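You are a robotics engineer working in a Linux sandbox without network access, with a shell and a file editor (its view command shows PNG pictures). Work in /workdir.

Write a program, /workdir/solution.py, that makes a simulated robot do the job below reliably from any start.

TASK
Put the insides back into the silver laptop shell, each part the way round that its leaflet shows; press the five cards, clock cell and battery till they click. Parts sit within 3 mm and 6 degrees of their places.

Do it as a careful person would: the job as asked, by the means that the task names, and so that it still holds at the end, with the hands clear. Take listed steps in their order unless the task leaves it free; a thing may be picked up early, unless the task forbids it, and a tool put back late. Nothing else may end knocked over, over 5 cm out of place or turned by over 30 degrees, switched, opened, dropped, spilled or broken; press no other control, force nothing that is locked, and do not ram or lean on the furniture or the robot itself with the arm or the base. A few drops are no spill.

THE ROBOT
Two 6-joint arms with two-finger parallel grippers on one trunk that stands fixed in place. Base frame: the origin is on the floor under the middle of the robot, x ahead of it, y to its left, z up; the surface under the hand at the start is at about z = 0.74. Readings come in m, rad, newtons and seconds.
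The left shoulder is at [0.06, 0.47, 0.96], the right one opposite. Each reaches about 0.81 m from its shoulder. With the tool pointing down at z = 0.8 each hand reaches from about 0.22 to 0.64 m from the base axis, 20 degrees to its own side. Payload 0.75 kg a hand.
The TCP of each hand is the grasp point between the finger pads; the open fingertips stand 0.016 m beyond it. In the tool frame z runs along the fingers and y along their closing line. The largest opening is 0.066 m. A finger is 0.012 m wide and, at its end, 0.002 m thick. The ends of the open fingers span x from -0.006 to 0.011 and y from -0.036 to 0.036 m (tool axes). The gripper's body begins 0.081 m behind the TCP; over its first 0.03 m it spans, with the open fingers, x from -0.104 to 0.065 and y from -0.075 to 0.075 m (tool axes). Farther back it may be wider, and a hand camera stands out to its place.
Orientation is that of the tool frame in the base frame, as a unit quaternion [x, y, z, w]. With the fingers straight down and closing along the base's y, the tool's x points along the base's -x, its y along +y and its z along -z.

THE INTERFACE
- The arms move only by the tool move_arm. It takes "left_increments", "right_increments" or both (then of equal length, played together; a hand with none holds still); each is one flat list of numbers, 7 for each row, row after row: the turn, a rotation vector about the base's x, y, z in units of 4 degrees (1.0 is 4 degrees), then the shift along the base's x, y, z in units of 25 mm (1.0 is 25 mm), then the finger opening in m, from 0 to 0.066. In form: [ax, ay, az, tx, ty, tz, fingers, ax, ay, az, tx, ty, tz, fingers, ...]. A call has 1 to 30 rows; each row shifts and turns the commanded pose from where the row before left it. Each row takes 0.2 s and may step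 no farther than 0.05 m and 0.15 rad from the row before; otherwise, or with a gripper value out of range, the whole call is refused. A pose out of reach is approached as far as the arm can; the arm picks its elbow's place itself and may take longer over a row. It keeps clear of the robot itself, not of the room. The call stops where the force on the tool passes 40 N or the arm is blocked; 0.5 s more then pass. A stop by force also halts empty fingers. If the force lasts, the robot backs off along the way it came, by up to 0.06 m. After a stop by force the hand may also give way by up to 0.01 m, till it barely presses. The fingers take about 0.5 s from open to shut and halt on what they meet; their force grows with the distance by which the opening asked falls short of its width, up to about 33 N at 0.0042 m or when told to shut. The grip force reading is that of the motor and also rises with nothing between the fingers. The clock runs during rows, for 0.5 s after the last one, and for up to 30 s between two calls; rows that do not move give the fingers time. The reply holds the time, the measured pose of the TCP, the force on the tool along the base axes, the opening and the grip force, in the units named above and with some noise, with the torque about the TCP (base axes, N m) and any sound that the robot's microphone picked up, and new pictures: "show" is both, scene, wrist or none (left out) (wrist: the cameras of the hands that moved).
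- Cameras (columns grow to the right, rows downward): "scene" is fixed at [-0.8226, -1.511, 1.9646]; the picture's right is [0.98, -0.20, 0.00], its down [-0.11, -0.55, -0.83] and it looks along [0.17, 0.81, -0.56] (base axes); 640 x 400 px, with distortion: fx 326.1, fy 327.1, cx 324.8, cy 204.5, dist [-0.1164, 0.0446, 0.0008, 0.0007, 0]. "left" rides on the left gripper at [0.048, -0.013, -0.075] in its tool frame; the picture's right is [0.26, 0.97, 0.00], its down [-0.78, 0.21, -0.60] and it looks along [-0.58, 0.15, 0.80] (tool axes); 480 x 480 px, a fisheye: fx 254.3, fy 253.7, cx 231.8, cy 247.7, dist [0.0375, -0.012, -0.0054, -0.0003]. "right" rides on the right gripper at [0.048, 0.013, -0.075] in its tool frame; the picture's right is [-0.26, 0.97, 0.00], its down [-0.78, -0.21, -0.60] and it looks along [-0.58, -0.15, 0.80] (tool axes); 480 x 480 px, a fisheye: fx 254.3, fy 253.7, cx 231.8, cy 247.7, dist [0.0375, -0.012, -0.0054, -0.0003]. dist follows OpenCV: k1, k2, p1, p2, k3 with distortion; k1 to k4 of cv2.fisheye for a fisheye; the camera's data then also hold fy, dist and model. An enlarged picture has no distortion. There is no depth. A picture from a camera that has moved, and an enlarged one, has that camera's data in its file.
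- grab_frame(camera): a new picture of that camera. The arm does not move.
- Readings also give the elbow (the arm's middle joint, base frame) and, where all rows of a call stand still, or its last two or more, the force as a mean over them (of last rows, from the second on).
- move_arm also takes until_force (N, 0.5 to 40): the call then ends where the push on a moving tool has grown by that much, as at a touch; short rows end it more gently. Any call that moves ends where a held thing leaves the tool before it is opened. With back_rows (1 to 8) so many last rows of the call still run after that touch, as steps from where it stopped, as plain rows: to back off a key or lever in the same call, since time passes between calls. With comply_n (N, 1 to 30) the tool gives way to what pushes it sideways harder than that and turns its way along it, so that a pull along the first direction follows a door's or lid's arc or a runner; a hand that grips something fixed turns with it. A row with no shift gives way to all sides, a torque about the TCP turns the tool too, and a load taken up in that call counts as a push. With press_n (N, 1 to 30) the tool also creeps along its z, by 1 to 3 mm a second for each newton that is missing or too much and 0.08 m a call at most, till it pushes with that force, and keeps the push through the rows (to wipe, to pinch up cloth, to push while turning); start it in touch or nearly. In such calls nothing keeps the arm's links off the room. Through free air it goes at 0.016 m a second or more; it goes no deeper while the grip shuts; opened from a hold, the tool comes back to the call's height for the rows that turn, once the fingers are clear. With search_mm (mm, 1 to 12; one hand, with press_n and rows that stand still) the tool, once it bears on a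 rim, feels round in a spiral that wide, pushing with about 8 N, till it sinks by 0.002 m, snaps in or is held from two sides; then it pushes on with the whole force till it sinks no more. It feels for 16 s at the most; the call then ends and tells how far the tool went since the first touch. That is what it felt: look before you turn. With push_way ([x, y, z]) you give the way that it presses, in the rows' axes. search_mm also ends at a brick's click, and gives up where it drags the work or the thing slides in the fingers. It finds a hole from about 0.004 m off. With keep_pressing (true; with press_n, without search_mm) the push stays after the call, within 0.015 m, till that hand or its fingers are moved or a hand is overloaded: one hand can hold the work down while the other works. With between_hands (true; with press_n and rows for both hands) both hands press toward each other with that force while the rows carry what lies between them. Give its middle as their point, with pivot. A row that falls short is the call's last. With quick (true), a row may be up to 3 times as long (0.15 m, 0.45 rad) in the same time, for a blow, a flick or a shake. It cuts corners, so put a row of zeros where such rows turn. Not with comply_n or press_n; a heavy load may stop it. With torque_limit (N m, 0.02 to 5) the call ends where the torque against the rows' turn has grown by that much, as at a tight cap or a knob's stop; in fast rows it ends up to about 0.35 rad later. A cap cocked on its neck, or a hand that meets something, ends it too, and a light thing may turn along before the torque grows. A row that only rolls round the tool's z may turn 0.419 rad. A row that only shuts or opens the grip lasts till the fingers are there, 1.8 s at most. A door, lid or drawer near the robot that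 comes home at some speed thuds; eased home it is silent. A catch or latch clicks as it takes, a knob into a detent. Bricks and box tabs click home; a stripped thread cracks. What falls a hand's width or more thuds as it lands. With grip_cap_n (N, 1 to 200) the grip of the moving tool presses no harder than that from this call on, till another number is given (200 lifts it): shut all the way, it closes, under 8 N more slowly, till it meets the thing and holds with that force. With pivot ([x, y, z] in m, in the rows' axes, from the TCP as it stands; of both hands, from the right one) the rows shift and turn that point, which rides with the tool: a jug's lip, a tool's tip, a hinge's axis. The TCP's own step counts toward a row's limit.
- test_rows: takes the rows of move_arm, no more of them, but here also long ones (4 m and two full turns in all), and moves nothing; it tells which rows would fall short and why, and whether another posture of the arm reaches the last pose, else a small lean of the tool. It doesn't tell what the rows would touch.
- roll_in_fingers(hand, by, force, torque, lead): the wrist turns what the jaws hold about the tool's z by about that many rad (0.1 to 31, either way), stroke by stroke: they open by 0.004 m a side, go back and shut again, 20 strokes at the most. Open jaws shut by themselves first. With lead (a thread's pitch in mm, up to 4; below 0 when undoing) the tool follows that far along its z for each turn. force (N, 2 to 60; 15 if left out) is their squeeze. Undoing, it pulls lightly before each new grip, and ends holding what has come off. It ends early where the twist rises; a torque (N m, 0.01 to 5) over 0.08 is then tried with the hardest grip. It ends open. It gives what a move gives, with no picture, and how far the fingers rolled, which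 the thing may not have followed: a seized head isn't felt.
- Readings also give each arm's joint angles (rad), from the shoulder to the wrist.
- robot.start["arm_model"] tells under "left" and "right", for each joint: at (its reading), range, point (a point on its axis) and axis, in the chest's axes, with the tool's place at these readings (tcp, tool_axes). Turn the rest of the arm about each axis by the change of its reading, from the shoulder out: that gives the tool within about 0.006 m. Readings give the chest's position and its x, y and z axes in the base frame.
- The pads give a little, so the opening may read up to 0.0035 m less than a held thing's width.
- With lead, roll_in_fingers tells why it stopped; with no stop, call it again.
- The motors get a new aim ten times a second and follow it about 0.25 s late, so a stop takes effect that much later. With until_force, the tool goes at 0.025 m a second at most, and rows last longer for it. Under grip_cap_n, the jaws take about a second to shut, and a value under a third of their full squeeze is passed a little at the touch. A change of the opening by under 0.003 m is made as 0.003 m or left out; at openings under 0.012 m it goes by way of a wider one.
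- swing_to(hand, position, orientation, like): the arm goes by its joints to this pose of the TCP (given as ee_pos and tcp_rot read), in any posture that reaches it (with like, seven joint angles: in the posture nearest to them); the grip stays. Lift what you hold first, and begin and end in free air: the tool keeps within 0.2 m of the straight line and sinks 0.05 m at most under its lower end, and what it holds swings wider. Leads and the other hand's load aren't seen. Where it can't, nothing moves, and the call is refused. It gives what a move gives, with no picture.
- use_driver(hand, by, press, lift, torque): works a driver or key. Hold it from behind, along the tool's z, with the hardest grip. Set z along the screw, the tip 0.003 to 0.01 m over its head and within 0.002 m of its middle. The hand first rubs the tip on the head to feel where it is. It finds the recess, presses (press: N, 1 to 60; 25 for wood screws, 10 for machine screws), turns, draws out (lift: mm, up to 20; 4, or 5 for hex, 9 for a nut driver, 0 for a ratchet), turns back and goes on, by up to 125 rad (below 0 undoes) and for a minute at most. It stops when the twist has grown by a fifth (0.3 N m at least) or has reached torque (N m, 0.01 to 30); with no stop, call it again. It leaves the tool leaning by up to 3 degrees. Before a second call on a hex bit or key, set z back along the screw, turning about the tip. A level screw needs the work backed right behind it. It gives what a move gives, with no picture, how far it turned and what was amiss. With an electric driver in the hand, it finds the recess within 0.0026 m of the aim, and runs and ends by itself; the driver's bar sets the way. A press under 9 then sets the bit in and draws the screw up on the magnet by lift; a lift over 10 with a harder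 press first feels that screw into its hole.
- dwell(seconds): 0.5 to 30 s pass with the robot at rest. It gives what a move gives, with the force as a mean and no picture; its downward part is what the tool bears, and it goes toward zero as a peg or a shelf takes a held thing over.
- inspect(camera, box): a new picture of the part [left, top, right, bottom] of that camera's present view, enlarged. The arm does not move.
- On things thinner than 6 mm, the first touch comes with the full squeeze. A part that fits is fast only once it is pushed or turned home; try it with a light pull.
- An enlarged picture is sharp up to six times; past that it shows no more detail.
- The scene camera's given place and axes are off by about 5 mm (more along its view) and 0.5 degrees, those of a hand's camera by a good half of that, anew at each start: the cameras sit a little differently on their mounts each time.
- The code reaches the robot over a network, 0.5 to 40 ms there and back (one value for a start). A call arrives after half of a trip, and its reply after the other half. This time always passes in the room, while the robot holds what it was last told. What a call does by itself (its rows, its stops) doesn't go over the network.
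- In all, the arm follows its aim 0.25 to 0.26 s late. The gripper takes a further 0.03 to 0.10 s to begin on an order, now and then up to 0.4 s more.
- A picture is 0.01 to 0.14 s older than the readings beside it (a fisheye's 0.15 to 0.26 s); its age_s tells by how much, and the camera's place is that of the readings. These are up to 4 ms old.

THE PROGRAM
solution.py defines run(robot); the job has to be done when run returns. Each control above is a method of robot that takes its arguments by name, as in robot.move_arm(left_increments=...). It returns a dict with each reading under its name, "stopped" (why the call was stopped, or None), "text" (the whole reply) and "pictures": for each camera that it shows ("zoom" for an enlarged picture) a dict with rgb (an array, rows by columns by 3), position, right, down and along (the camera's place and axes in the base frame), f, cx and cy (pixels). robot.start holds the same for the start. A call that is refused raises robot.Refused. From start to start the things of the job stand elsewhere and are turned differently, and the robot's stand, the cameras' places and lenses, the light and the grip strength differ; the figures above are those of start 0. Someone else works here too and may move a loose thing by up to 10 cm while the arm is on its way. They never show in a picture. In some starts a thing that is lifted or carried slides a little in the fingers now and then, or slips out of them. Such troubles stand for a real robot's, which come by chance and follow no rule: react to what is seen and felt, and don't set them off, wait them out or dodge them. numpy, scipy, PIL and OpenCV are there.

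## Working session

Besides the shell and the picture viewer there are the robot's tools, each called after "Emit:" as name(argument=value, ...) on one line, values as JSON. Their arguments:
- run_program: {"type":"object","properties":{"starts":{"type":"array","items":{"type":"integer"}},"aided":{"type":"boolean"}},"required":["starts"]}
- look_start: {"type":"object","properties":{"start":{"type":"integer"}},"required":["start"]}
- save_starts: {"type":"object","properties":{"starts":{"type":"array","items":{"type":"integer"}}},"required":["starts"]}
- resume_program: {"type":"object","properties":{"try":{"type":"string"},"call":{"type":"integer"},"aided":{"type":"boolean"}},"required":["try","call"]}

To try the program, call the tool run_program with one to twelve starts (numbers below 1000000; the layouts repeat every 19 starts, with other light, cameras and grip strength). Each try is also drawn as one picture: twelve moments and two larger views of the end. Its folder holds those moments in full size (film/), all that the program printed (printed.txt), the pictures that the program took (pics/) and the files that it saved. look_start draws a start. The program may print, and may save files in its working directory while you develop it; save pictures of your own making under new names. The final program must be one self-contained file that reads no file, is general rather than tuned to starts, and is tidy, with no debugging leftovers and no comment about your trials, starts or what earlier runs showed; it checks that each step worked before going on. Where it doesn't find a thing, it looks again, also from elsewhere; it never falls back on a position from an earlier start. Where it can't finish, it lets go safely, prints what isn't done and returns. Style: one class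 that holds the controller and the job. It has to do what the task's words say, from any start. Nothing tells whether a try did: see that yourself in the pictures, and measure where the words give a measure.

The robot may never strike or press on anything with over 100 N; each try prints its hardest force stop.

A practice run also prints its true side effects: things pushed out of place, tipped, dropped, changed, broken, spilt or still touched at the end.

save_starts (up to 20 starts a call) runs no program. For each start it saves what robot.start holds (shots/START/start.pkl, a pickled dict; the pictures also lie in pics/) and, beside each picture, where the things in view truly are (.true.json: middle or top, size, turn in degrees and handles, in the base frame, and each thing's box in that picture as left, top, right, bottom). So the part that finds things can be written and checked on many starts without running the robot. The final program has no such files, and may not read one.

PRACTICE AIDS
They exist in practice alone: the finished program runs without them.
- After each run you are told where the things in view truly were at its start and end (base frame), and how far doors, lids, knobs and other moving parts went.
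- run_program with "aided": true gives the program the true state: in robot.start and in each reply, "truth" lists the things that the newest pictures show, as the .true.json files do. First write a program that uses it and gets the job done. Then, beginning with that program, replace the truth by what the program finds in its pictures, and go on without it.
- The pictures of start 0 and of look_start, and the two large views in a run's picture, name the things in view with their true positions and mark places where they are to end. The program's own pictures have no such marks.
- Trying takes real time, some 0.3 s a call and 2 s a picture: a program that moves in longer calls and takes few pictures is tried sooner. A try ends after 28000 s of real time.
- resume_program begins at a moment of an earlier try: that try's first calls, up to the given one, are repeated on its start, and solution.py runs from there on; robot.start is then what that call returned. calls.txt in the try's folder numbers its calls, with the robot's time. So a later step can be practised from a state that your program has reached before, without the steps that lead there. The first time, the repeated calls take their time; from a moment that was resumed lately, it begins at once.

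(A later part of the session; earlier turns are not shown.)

```bash
cd /workdir; ls; ls src dev; wc -l src/*.py; cat src/a_geom.py src/b_models.py
```

```text
__pycache__
dev
pics
runs
shots
solution.py
src
start0
dev:
F.pkl
Fb.pkl
ba.py
c1.py
c2.py
c3.py
cal3.pkl
cal3.py
cal4.py
dbg.py
dortho.py
dpick.py
dshow.py
e1.py
e2.py
e3.py
e4.py
e5.py
e6.py
e7.py
e8.py
e9.py
fg.py
fg2.py
fg3.py
fg4.py
fing.py
fingers.pkl
id1.py
id2.py
id3.py
job.py
kerr.py
kin.py
lag.py
leaf.png
lib0.py
lib1.py
lib2.py
mk.sh
off.py
p1.py
plot.py
r_part.py
r_shell.py
s19.py
sf.py
sheet.py
shell_ba.pkl
shell_sw.pkl
shm.py
show.py
stitch.py
sw.py
sweep.py
t1.py
t10.py
t11.py
t12.py
t13.py
t14.py
t16.py
t17.py
t18.py
t19.py
t2.py
t20.py
t21.py
t22.py
t23.py
t24.py
t25.py
t3.py
t4.py
t5.py
t6.py
t7.py
t8.py
t9.py
v1.py
v2.py
v3.py
v4.py
v5.py
v6.py
v7.py
v8.py
vis.py

src:
a_geom.py
b_models.py
c_vision.py
m_motion.py
n_look.py
o_find.py
p_plan.py
q_handle.py
  137 src/a_geom.py
  234 src/b_models.py
  242 src/c_vision.py
  204 src/m_motion.py
  101 src/n_look.py
  101 src/o_find.py
   72 src/p_plan.py
  168 src/q_handle.py
 1259 total
from functools import cache
from itertools import pairwise, product
from types import SimpleNamespace

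import cv2
import numpy as np
from numpy.lib.stride_tricks import sliding_window_view
from scipy.ndimage import gaussian_filter1d
from scipy.optimize import least_squares
from scipy.spatial.transform import Rotation

MM = 1e-3
DEG = np.pi / 180
UP = np.array([0., 0., 1.])


def turn(vector):
    return cv2.Rodrigues(np.asarray(vector, float))[0]


def turn_vector(matrix):
    return Rotation.from_matrix(matrix[:3, :3]).as_rotvec()


def pose(position=(0, 0, 0), rotation=None):
    matrix = np.eye(4)
    matrix[:3, 3] = position
    if rotation is not None:
        matrix[:3, :3] = rotation
    return matrix


def flat(x, y, z, yaw=0.):
    return pose((x, y, z), turn(UP * yaw))


def inverse(matrix):
    return pose(-matrix[:3, 3] @ matrix[:3, :3], matrix[:3, :3].T)


def apply(matrix, points):
    """Points moved by a pose, or by each of many poses."""
    origin = matrix[:3, 3] if matrix.ndim == 2 else matrix[..., None, :3, 3]
    return np.asarray(points) @ np.swapaxes(matrix[..., :3, :3], -1, -2) + origin


def shifted(matrix, shift):
    return pose(matrix[:3, 3] + shift, matrix[:3, :3])


def nudged(matrix, step):
    """The pose moved by a shift and a turn about its own origin, both in the outer axes."""
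    return pose(matrix[:3, 3] + step[:3], turn(step[3:]) @ matrix[:3, :3])


def difference(goal, start):
    return np.r_[goal[:3, 3] - start[:3, 3], turn_vector(goal[:3, :3] @ start[:3, :3].T)]


def yaw_of(matrix):
    return np.arctan2(matrix[1, 0] - matrix[0, 1], matrix[0, 0] + matrix[1, 1])


def wrap(angle):
    return (angle + np.pi) % (2 * np.pi) - np.pi


def norm(vector):
    return np.linalg.norm(vector, axis=-1)


def unit(vector):
    return vector / np.maximum(norm(vector), 1e-12)[..., None]


def tool_axes(heading, lean=0., roll=0.):
    """Tool rotation: fingers down, leaning toward `heading`, closing across it."""
    return turn(UP * heading) @ turn([0, -lean, 0]) @ turn([roll, 0, 0]) @ np.diag([-1., 1., -1.])


# Arm geometry. Joint angles are those of the right arm; the left arm's are mirrored on reading.
HANDS = ('left', 'right')
SHOULDER = {'left': np.array([.06, .47, .96]), 'right': np.array([.06, -.47, .96])}
MIRROR = {'left': np.array([-1, 1, 1, -1, 1, -1]), 'right': np.ones(6)}
UPPER_ARM, CRANK, FOREARM, HAND = np.hypot(.3, .06), np.arctan2(.06, .3), .3, .1995
LOW = np.array([-1.9, -1.815, CRANK + .23, -2.5, .18, -3.054])
HIGH = np.array([1.9, 1.222, 3.107, 2.5, 2.199, 3.054])
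FLANGE = np.array([[0., 0, 1], [0, 1, 0], [-1, 0, 0]])


def forward(hand, q):
    """Tool pose and Jacobian at the joint angles q."""
    waist = turn([0, 0, q[0]])
    elbow = SHOULDER[hand] + UPPER_ARM * waist @ [np.sin(q[1] + CRANK), 0, np.cos(q[1] + CRANK)]
    forearm = waist @ turn([0, q[1] + q[2] - np.pi / 2, 0])
    wrist = elbow + FOREARM * forearm[:, 0]
    palm = forearm @ turn([q[3], 0, 0]) @ turn([0, q[4], 0])
    tcp = wrist + HAND * palm[:, 0]
    axes = np.array([UP, waist[:, 1], waist[:, 1], forearm[:, 0], palm[:, 1], palm[:, 0]])
    points = np.array([SHOULDER[hand], SHOULDER[hand], elbow, wrist, wrist, wrist])
    jacobian = np.vstack([np.cross(axes, tcp - points).T, axes.T])
    return pose(tcp, palm @ turn([q[5], 0, 0]) @ FLANGE), jacobian


def backward(hand, tool, near=None):
    """Joint angles of one or many tool poses, with the wrist bent down (or as at `near`); NaN beyond reach."""
    x, y, z = np.moveaxis(tool[..., :3, 3] - HAND * tool[..., :3, 2] - SHOULDER[hand], -1, 0)
    bend = (x * x + y * y + z * z - UPPER_ARM ** 2 - FOREARM ** 2) / (2 * UPPER_ARM * FOREARM)
    bend = np.arccos(np.where(np.abs(bend) <= 1, bend, np.nan))
    waist = np.arctan2(y, x)
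    upper = np.arctan2(np.hypot(x, y), z) - np.arctan2(FOREARM * np.sin(bend), UPPER_ARM + FOREARM * np.cos(bend))
    along = np.stack([np.sin(upper + bend) * np.cos(waist), np.sin(upper + bend) * np.sin(waist), np.cos(upper + bend)], -1)
    across = np.stack([-np.sin(waist), np.cos(waist), 0 * waist], -1)
    rest = np.stack([along, across, np.cross(along, across)], -2) @ tool[..., :3, :3] @ FLANGE.T
    q = np.stack([waist, upper - CRANK, bend + CRANK, np.arctan2(rest[..., 1, 0], -rest[..., 2, 0]),
                  np.arccos(np.clip(rest[..., 0, 0], -1, 1)), np.arctan2(rest[..., 0, 1], rest[..., 0, 2])], -1)
    if near is not None and abs(wrap(q[3] - near[3])) > np.pi / 2 and q[4] + near[4] < .8:
        q[3:] = wrap(q[3] + np.pi), -q[4], wrap(q[5] + np.pi)
    return q


def leeway(q):
    """How far joint angles stay from their limits and from a stretched elbow or wrist; negative beyond."""
    return np.nan_to_num(np.minimum(q - LOW, HIGH - q).min(-1), nan=-1)


STIFFNESS = np.array([43., 265, 227, 78, 37, 10.4])


def slack(hand, q):
    """Where the joints' aims lie from their angles: the sag, and half the width of the friction band."""
    tool, jacobian = forward(hand, q)
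    lever = np.cross(tool[:3, 2], jacobian[3:].T)[:, 2]
    forearm = np.sin(q[1] + q[2])
    shoulder = 15 * np.sin(q[1] + CRANK) + 12 * forearm + 5 * lever[1]
    sag = -np.array([0, shoulder, 10 * forearm + 3 * lever[2], 0, 4 * lever[4], 0])
    return sag * 1e-3, np.array([3.8, 1.5 + .44 * abs(shoulder), 5, 1.5, 1, 4]) * 1e-3
# What the things look like: upright prisms, in mm, each in its own frame with z = 0 at its underside.
COLOURS = {
    'soot': (27, 27, 26), 'black': (58, 58, 57), 'grey': (127, 125, 123), 'silver': (159, 155, 148), 'steel': (162, 167, 169),
    'metal': (182, 181, 174), 'chrome': (211, 208, 203), 'white': (228, 227, 223), 'cream': (224, 220, 196),
    'brass': (160, 156, 132), 'gold': (175, 150, 85), 'yellow': (232, 193, 62), 'copper': (165, 101, 60), 'red': (152, 78, 75),
    'rose': (161, 71, 92), 'pink': (209, 154, 161), 'green': (68, 115, 76), 'blue': (70, 101, 142), 'mat': (82, 115, 142)}


def prism(points, low, high, colour):
    return [SimpleNamespace(outline=np.array(points, float) * MM, low=low * MM, high=high * MM, colour=colour)]


def box(x, y, length, width, low, high, colour, radius=0):
    angles = (np.arange(4)[:, None] + ([.1, .5, .9] if radius else [.5])).ravel() * np.pi / 2
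    rays = np.c_[np.cos(angles), np.sin(angles)]
    return prism((x, y) + np.sign(rays) * (length / 2 - radius, width / 2 - radius) + rays * radius, low, high, colour)


def oval(x, y, length, width, low, high, colour):
    angles = np.arange(24) * np.pi / 12
    return prism(np.c_[x + np.cos(angles) * length / 2, y + np.sin(angles) * width / 2], low, high, colour)


def disc(x, y, diameter, low, high, colour):
    return oval(x, y, diameter, diameter, low, high, colour)


def bar(start, end, width, low, high, colour):
    along = unit(np.subtract(end, start, dtype=float)) * width / 2
    across = np.array([-along[1], along[0]])
    return prism([start - across, end - across, end + across, start + across], low, high, colour)


def pocket(x, y, length, width, arm, thick, low, high, colour):
    """Four corner brackets round an opening."""
    return join(box(x + i * (length + thick - arm) / 2, y + j * (width + thick) / 2, arm + thick, thick, low, high, colour)
                + box(x + i * (length + thick) / 2, y + j * (width - arm) / 2, thick, arm, low, high, colour)
                for i in SIDES for j in SIDES)


def join(groups):
    return [solid for group in groups for solid in group]


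SIDES = (-1, 1)
SHAPES = {
    'shell': (
        box(0, 0, 370, 245, 1, 4, 'silver')
        + box(0, 121.3, 370, 2.4, 4, 15.5, 'steel') + box(-183.8, 0, 2.4, 245, 4, 15.5, 'steel')
        + box(-28, -121.3, 314, 2.4, 4, 15.5, 'steel') + box(165, -121.3, 40, 2.4, 4, 15.5, 'steel')
        + box(183.8, 94.7, 2.4, 55.6, 4, 15.5, 'steel')
        + join(disc(x, y, 8, 4, 7.8, 'black') + disc(x, y, 4.8, 7.8, 7.8, 'gold') for x, y in (
            (-88, 58.8), (-30, 31.8), (43, 58.8), (27, 21.8), (-40.1, -35.2), (27, -66.2), (-40.1, -88.2), (-88, -110.2)))
        + join(disc(x, y, 8, 4, 7.8, 'black') + disc(x, y, 3.4, 7.8, 13, 'gold') for x, y in ((-88, -8.2), (43, -110.2)))
        + join(disc(-105, y, 3.5, 4, 14.7, 'gold') for y in (54.8, 8.8))
        + join(box(i * 162.5, 96.1, 36.8, 38.6, 4, 9.8, 'black') + pocket(i * 122, 96, 25.2, 39.2, 6, 2.1, 4, 9.4, 'black')
               + join(disc(i * 151, 96.1 + j * 12, 3.3, 9.8, 15.5, 'gold') for j in SIDES) for i in SIDES)
        + pocket(0, 94.8, 205.4, 45.3, 10, 2.1, 4, 12.3, 'black') + box(50, 70.1, 25.3, 3.7, 4, 11.8, 'black')
        + pocket(-143, -66.2, 71.2, 101.2, 10, 2.3, 4, 9.5, 'black') + box(-143, -12.5, 40, 5.8, 4, 10.8, 'black')
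        + pocket(92, -92.1, 61.2, 43.2, 6, 2.2, 4, 8.3, 'black')
        + pocket(164, -92.1, 27.2, 43.2, 6, 2.2, 4, 8.3, 'black')
        + pocket(136.6, -108.2, 13.3, 17.3, 3.2, 2, 4, 8.7, 'black')
        + join(box(118.1, 1.9 + j * 64.8, 123.4, 2.3, 4, 11.2, 'black') + box(63, 1.9 + j * 64.8, 14, 2.3, 11.2, 17.5, 'black')
               + box(63, 1.9 + j * 62.5, 14, 7, 17.5, 19, 'metal') for j in SIDES)
        + box(54.2, 1.9, 4.4, 43.7, 4, 13.6, 'black')),
    'board': (
        box(0, -.1, 145, 183, 0, 1.8, 'blue') + box(0, 0, 26, 26, 1.8, 16, 'soot')
        + join(disc(x, y, 9.1, 1.8, 1.8, 'copper') + disc(x, y, 4.6, 1.8, 1.8, 'blue') for x, y in ((-65.5, 17.2), (65.5, -85)))
        + box(-35.5, 57.4, 42.2, 42.2, 1.8, 5.1, 'rose') + pocket(-35.5, 57.4, 36.2, 36.2, 5.2, 2.2, 5.1, 7.2, 'rose')
        + join(disc(-35.5, 57.4 + j * 27, 8, 1.8, 8.2, 'grey') + disc(-35.5, 57.4 + j * 27, 2.8, 8.2, 15, 'grey') for j in SIDES)
        + join(box(x, y, length - 5, width - 5, 1.8, 5.1, 'black') + pocket(x, y, length + .8, width + .8, 3.9, 2.3, 1.8, 7.9, 'cream')
               + box(x - length / 2 - 2.6, y, 4.4, width - 9, 1.8, 5.6, 'white') for x, y, length, width in (
                   (6.7, 57.4, 22, 42), (49.8, 47.5, 30, 68), (49.8, -40.8, 30, 68), (-41.5, -16.8, 30, 27), (-41.5, -63, 26, 22)))
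        + disc(2.7, -63, 25.3, 1.8, 4.5, 'cream') + box(2.7, -63, 3.8, 11.8, 4.5, 4.5, 'gold')
        + join(disc(2.7 + i * 8.3, -63 + j * 8.3, 2.4, 4.5, 7.5, 'cream') for i in SIDES for j in SIDES)
        + join(box(x, y, 6.8, 6.8, 1.8, 5.1, 'grey') for x, y in ((-65.5, 63.5), (-65.5, 51.5), (-65.5, 39.5), (-47.5, 17.3)))),
    'chip': (
        box(0, 0, 34.8, 34.8, 0, 1.4, 'green') + box(0, 0, 12.5, 11, 1.4, 1.6, 'grey') + box(-1, 14, 16, 5, 1.4, 1.4, 'black')
        + box(-4, -15.2, 3, 3, 1.4, 1.4, 'white') + prism([(-16.7, 16.7), (-16.7, 14.2), (-14.2, 16.7)], 1.4, 1.4, 'gold')),
    'memory': (
        box(0, 0, 30, 68, 0, 1.4, 'green') + box(-13.3, 0, 3, 63, 1.4, 1.4, 'gold')
        + join(box(3, j * y, 13.8, 12, 1.4, 2.8, 'black') for y in (8, 24) for j in SIDES) + box(4, 0, 9.1, 34.2, 2.8, 2.8, 'white')),
    'storage': (
        box(0, 0, 22, 42, 0, 1.4, 'black') + box(-9.3, 0, 3, 37, 1.4, 1.4, 'gold')
        + box(2, 0, 14, 36, 1.4, 3, 'black') + box(2, 0, 10.1, 33.1, 3, 3, 'white')),
    'modem': (
        box(0, 0, 26, 22, 0, 1.4, 'red') + box(-11.3, 0, 3, 17, 1.4, 1.4, 'gold')
        + box(2, 0, 18, 16, 1.4, 3, 'black') + box(2, 0, 14.1, 13.2, 3, 3, 'white')),
    'radio': (
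        box(0, 0, 30, 27, 0, 1.4, 'green') + box(-13.3, 0, 3, 22, 1.4, 1.4, 'gold') + box(2, 0, 21.8, 20.8, 1.4, 3, 'chrome')),
    'cell': disc(0, 0, 20, 0, 3.2, 'metal'),
    'blower': (
        box(0, 0, 60, 60, 0, 10, 'black', 5) + disc(-2, 0, 17.3, 10, 10, 'white') + box(-27, 0, 5, 50.4, 10, 10, 'yellow')),
    'reader': (
        box(0, 0, 60, 42, 0, 1.4, 'green') + box(0, -4, 53.8, 32.8, 1.4, 8, 'chrome') + box(12, 16.8, 22, 4.8, 1.4, 4.4, 'cream')
        + join(box(x, -4, 4.8, 13.8, 8, 8, 'black') for x in (-16, 0, 16))),
    'port': (
        box(0, 0, 26, 42, 0, 1.4, 'green') + box(-9, 0, 4, 16, 1.4, 4.2, 'cream')
        + join(box(5, j * 10, 15, 14, 1.4, 8, 'chrome') for j in SIDES)),
    'jack': box(0, 0, 12, 16, 0, 14.4, 'yellow', 1) + box(0, -5, 9, 3.9, 15, 15, 'black'),
    'speaker': box(0, 0, 24, 38, 0, 11.4, 'black', 3.3) + box(0, 0, 9.5, 19.5, 12.3, 12.3, 'chrome', 4.7),
    'hinge': (
        box(0, 0, 34, 38, 0, 2, 'brass', 3) + join(disc(-10, j * 12, 5, 2, 2, 'black') for j in SIDES)
        + box(11.5, 0, 6, 12, 8, 51, 'steel')),
    'caddy': (
        box(0, 0, 70, 100, 0, 9, 'black') + box(0, -2, 69, 95.2, 9.4, 9.4, 'chrome') + box(0, 48, 36, 3.2, 9, 9, 'gold')
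        + disc(0, 31, 15.7, 9.4, 9.4, 'grey') + disc(0, 31, 12.8, 9.4, 9.4, 'chrome') + box(0, -12, 56, 58, 9.4, 9.4, 'white')),
    'drive': (
        box(-1.3, 0, 126, 125.5, 0, 13, 'steel') + box(63, 0, 2.8, 128, 0, 13.5, 'black')
        + box(-3.4, 0, 62, 46, 13, 13, 'white')),
    'battery': (
        box(0, 0, 204, 44, 0, 16.6, 'black', 3.7) + box(-22, 0, 80, 28.3, 18, 18, 'white') + box(51, -17.8, 26, 5, 18, 18, 'yellow')),
    'pipe': (
        box(-59, -1, 15, 60, 0, 11.5, 'copper') + box(56, 0, 28, 28, 7.5, 10.5, 'copper') + box(56, 0, 13.7, 66, 10.5, 11.8, 'steel')
        + join(disc(56, j * 27, 4.4, 11.8, 11.8, 'black') for j in SIDES)
        + join(bar(start, end, 7.7, 11.5, 14.2, 'copper') for start, end in pairwise(
            ((-59, -30.4), (-59, 20.8), (-51, 28), (-.6, 28), (9.1, 21.3), (23.1, 4.1), (34, 0), (69, 0))))),
}
FINGER = MM * np.array([(5, .2, 0), (-5, .2, 0), (5, 2, 0), (-5, 2, 0), (-40, 9, -95), (-40, 46, -95), (23, 9, -95), (23, 46, -95)])


def fingers(tip, gap, margin=0.):
    """The corners of both fingers."""
    grown = (FINGER[:, None] + margin * np.array([(1, 1, 1), (1, -1, 1), (-1, -1, 1), (-1, 1, 1)])).reshape(-1, 3)
    return [apply(tip, (grown + (0, gap / 2, 0)) * (1, side, 1)) for side in SIDES]


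def finger_skin():
    """Points on the surface of one finger, close together at its end."""
    rings = []
    for depth in (0, 2, 5, 9, 14, 20, 28, 38, 50, 62, 80):
        across = np.linspace(-5 - .37 * depth, 5 + .19 * depth + 4 * (depth > 40), 7)
        inner, outer = .2 + .1 * depth, 2 + .45 * depth
        rings += [(x, y, -depth) for x in across for y in (inner, outer)] + [(x, (inner + outer) / 2, -depth) for x in across[[0, -1]]]
    return MM * np.array(rings)


SKIN = finger_skin()
BODY = MM * np.array([(x, y, z) for x in np.linspace(-107, 62, 7) for y in np.linspace(-75, 75, 5) for z in (-97, -127)])


def gripper(gap):
    return np.vstack([(SKIN + (0, gap / 2, 0)) * (1, side, 1) for side in SIDES] + [BODY])


def clearance(points, things, most=.012):
    """The least distance, up to `most`, from each set of points to the things."""
    flat_points = points.reshape(-1, 3)
    least = np.full(len(flat_points), most)
    for thing in things:
        hull = apply(thing.pose, corners(thing.solids))
        near = np.flatnonzero(np.all((flat_points < hull.max(0) + most) & (flat_points > hull.min(0) - (most, most, 1)), 1))
        local = apply(inverse(thing.pose), flat_points[near])
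        for solid in thing.solids if len(near) else []:
            close = np.all((local[:, :2] > solid.outline.min(0) - most) & (local[:, :2] < solid.outline.max(0) + most), 1)
            close &= local[:, 2] < solid.high + most
            normals = unit(np.roll(solid.outline, -1, 0) - solid.outline) @ [[0, -1], [1, 0]]
            aside = (local[close, :2] @ normals.T - (solid.outline * normals).sum(1)).max(1)
            least[near[close]] = np.minimum(least[near[close]], np.maximum(aside, local[close, 2] - solid.high))
    return least.reshape(points.shape[:-1]).min(-1)


# The leaflet's steps: each part, what it sits on, and its place there (x, y, z in mm, turn in degrees).
STEPS = (
    ('blower', 'shell', -128, 31.8, 4, 0), ('jack', 'shell', 136.6, -108.2, 4, 0), ('board', 'shell', -22.5, -25.3, 7.8, 0),
    ('chip', 'board', -35.5, 57.4, 5.6, 0), ('pipe', 'board', -91.5, 57.4, -2, 0),
    ('memory', 'board', 49.8, 47.5, 5.1, 0), ('memory', 'board', 49.8, -40.8, 5.1, 0), ('cell', 'board', 2.7, -63, 4.5, 0),
    ('modem', 'board', -41.5, -63, 5.1, 0), ('radio', 'board', -41.5, -16.8, 5.1, 0), ('storage', 'board', 6.7, 57.4, 5.1, 0),
    ('port', 'shell', 164, -92.1, 4, 0), ('reader', 'shell', 92, -92.1, 4, 0),
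    ('caddy', 'shell', -143, -66.2, 4, 0), ('drive', 'shell', 120.7, 1.9, 4, 0),
    ('speaker', 'shell', -122, 96, 4, 0), ('speaker', 'shell', 122, 96, 4, 0), ('battery', 'shell', 0, 94.8, 4, 0),
    ('hinge', 'shell', -161, 96.1, 9.8, 180), ('hinge', 'shell', 161, 96.1, 9.8, 0))
CARDS = ('memory', 'storage', 'modem', 'radio')
THIN = (*CARDS, 'chip', 'cell')
CLICKING = (*CARDS, 'cell', 'battery')
EQUAL_TURNS = {'speaker': (0, 180), 'cell': range(0, 360, 15)}
PEDESTAL = .0135

# Where to pinch each part: x, y, the closing line's direction, the width there, the fingertips' height, and a cost.
PINCHES = {
    'blower': [(0, y, 0, 60, 3, abs(y) / 20) for y in (-10, 0, 10)] + [(x, 0, 90, 60, 3, abs(x) / 20) for x in (-10, 0, 10)],
    'jack': [(0, 0, 0, 12, 6.5, 0), (0, 0, 90, 16, 6.5, .2)],
    'board': [(0, 0, 0, 26, 5, 0), (0, 0, 90, 26, 5, 0)],
    'chip': [(0, 0, 0, 34.8, -.3, 0), (0, 0, 90, 34.8, -.3, .2)],
    'pipe': [(-20, 28, 90, 7.7, 9.5, .2), (-10, 28, 90, 7.7, 9.5, 0), (16, 12.7, 39, 7.7, 9.5, .3)],
    'memory': [(0, y, 0, 30, -.3, abs(y) / 20) for y in (-12, 0, 12)],
    'storage': [(0, 0, 0, 22, -.3, .6), (0, 0, 90, 42, -.3, 0)],
    'modem': [(0, 0, 0, 26, -.3, .6), (0, 0, 90, 22, -.3, 0)],
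    'radio': [(0, 0, 0, 30, -.3, .6), (0, 0, 90, 27, -.3, 0)],
    'cell': [(0, 0, direction, 20, .3, 0) for direction in range(0, 180, 30)],
    'port': [(5, 0, 90, 34, 2.5, 0), (5, -12, 0, 15, 2.5, .5), (5, 12, 0, 15, 2.5, .5)],
    'reader': [(0, -4, 0, 53.8, 2.5, .2), (-8, -4, 90, 32.8, 2.5, 0)],
    'speaker': [(0, 0, 0, 24, 4, 0), (0, 0, 90, 38, 6, .1), (0, 0, 0, 24, 6, .2)],
    'battery': [(x, 0, 90, 44, z, abs(x) / 20 + (z < 7)) for x in (-80, -60, -40, -20, 0, 20, 40, 60, 80) for z in (2, 7)],
    'hinge': [(11.5, 0, 0, 6, 25, 0), (11.5, 0, 90, 12, 25, .2)],
}

# The squeeze in N, the height of what guides a part into its place, and how far above its place it may be let go.
HANDLING = {kind: SimpleNamespace(squeeze=squeeze, rim=rim * MM, drop=drop * MM) for kinds, squeeze, rim, drop in (
    (CARDS, 6, 2.8, 1.6), (['chip'], 6, 1.8, 1.2), (['cell'], 6, 3, 0), (['blower'], 20, 10.7, 0), (['board'], 200, 5.2, 0),
    (['pipe'], 20, 6, 0), (['jack', 'port', 'reader'], 15, 4.7, 0), (['speaker', 'hinge'], 15, 5.7, 0),
    (['battery'], 200, 8.3, 5), (['caddy', 'drive'], 200, 7, 0)) for kind in kinds}


def footprint(solids, spacing=.008):
    """Points all over the underside of a shape's hull."""
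    hull = cv2.convexHull(np.float32(corners(solids)[:, :2]))
    rim = [np.linspace(a, b, int(norm(b - a) / spacing * 2) + 1, endpoint=False) for a, b in pairwise([*hull[:, 0], hull[0, 0]])]
    inner = [(x, y) for x in np.arange(-.12, .12, spacing) for y in np.arange(-.12, .12, spacing)
             if cv2.pointPolygonTest(hull, (x, y), False) > 0]
    return np.pad(np.vstack([*rim, inner]), ((0, 0), (0, 1)))


def ways(kind, tips, widths, costs):
    """Grips in a part's own frame: fingertip poses, widths, costs and the points of the just opened gripper."""
    points = [apply(tip, gripper(width + 3 * MM)) + UP * HANDLING[kind].drop for tip, width in zip(tips, widths)]
    return SimpleNamespace(tips=np.array(tips), widths=np.array(widths), costs=np.array(costs), points=np.array(points))


@cache
def grips(kind, askew=(0,)):
    """All ways to pinch a part, with the closing line square to its sides or turned from that by some degrees."""
    found = []
    pad = MM * np.array([(x, 0, -depth) for x in np.linspace(-5, 5, 21) for depth in np.arange(0, 3, .5)])
    for (x, y, direction, width, height, cost), skew, side, lean in product(PINCHES[kind], askew, SIDES, range(-42, 55, 6)):
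        top = max(solid.high for solid in SHAPES[kind] if cv2.pointPolygonTest(np.float32(solid.outline), (x * MM, y * MM), True) > -.004)
        axes = tool_axes((direction + skew + 90 * side) * DEG, lean * DEG)
        points = pad @ axes.T
        z = height * MM - points[:, 2].min()
        middle = points[points[:, 2] + z < top].mean(0)
        width = width / np.cos(skew * DEG) + 14 * abs(np.tan(skew * DEG))
        found.append((pose((x * MM - middle[0], y * MM - middle[1], z), axes), width * MM, cost + (lean / 50) ** 2 + abs(skew) / 10))
    room = clearance(ways(kind, *zip(*found)).points, [SimpleNamespace(solids=SHAPES[kind], pose=np.eye(4))])
    return ways(kind, *zip(*(way for way, free in zip(found, room) if free > .3 * MM and way[1] < .062)))
```

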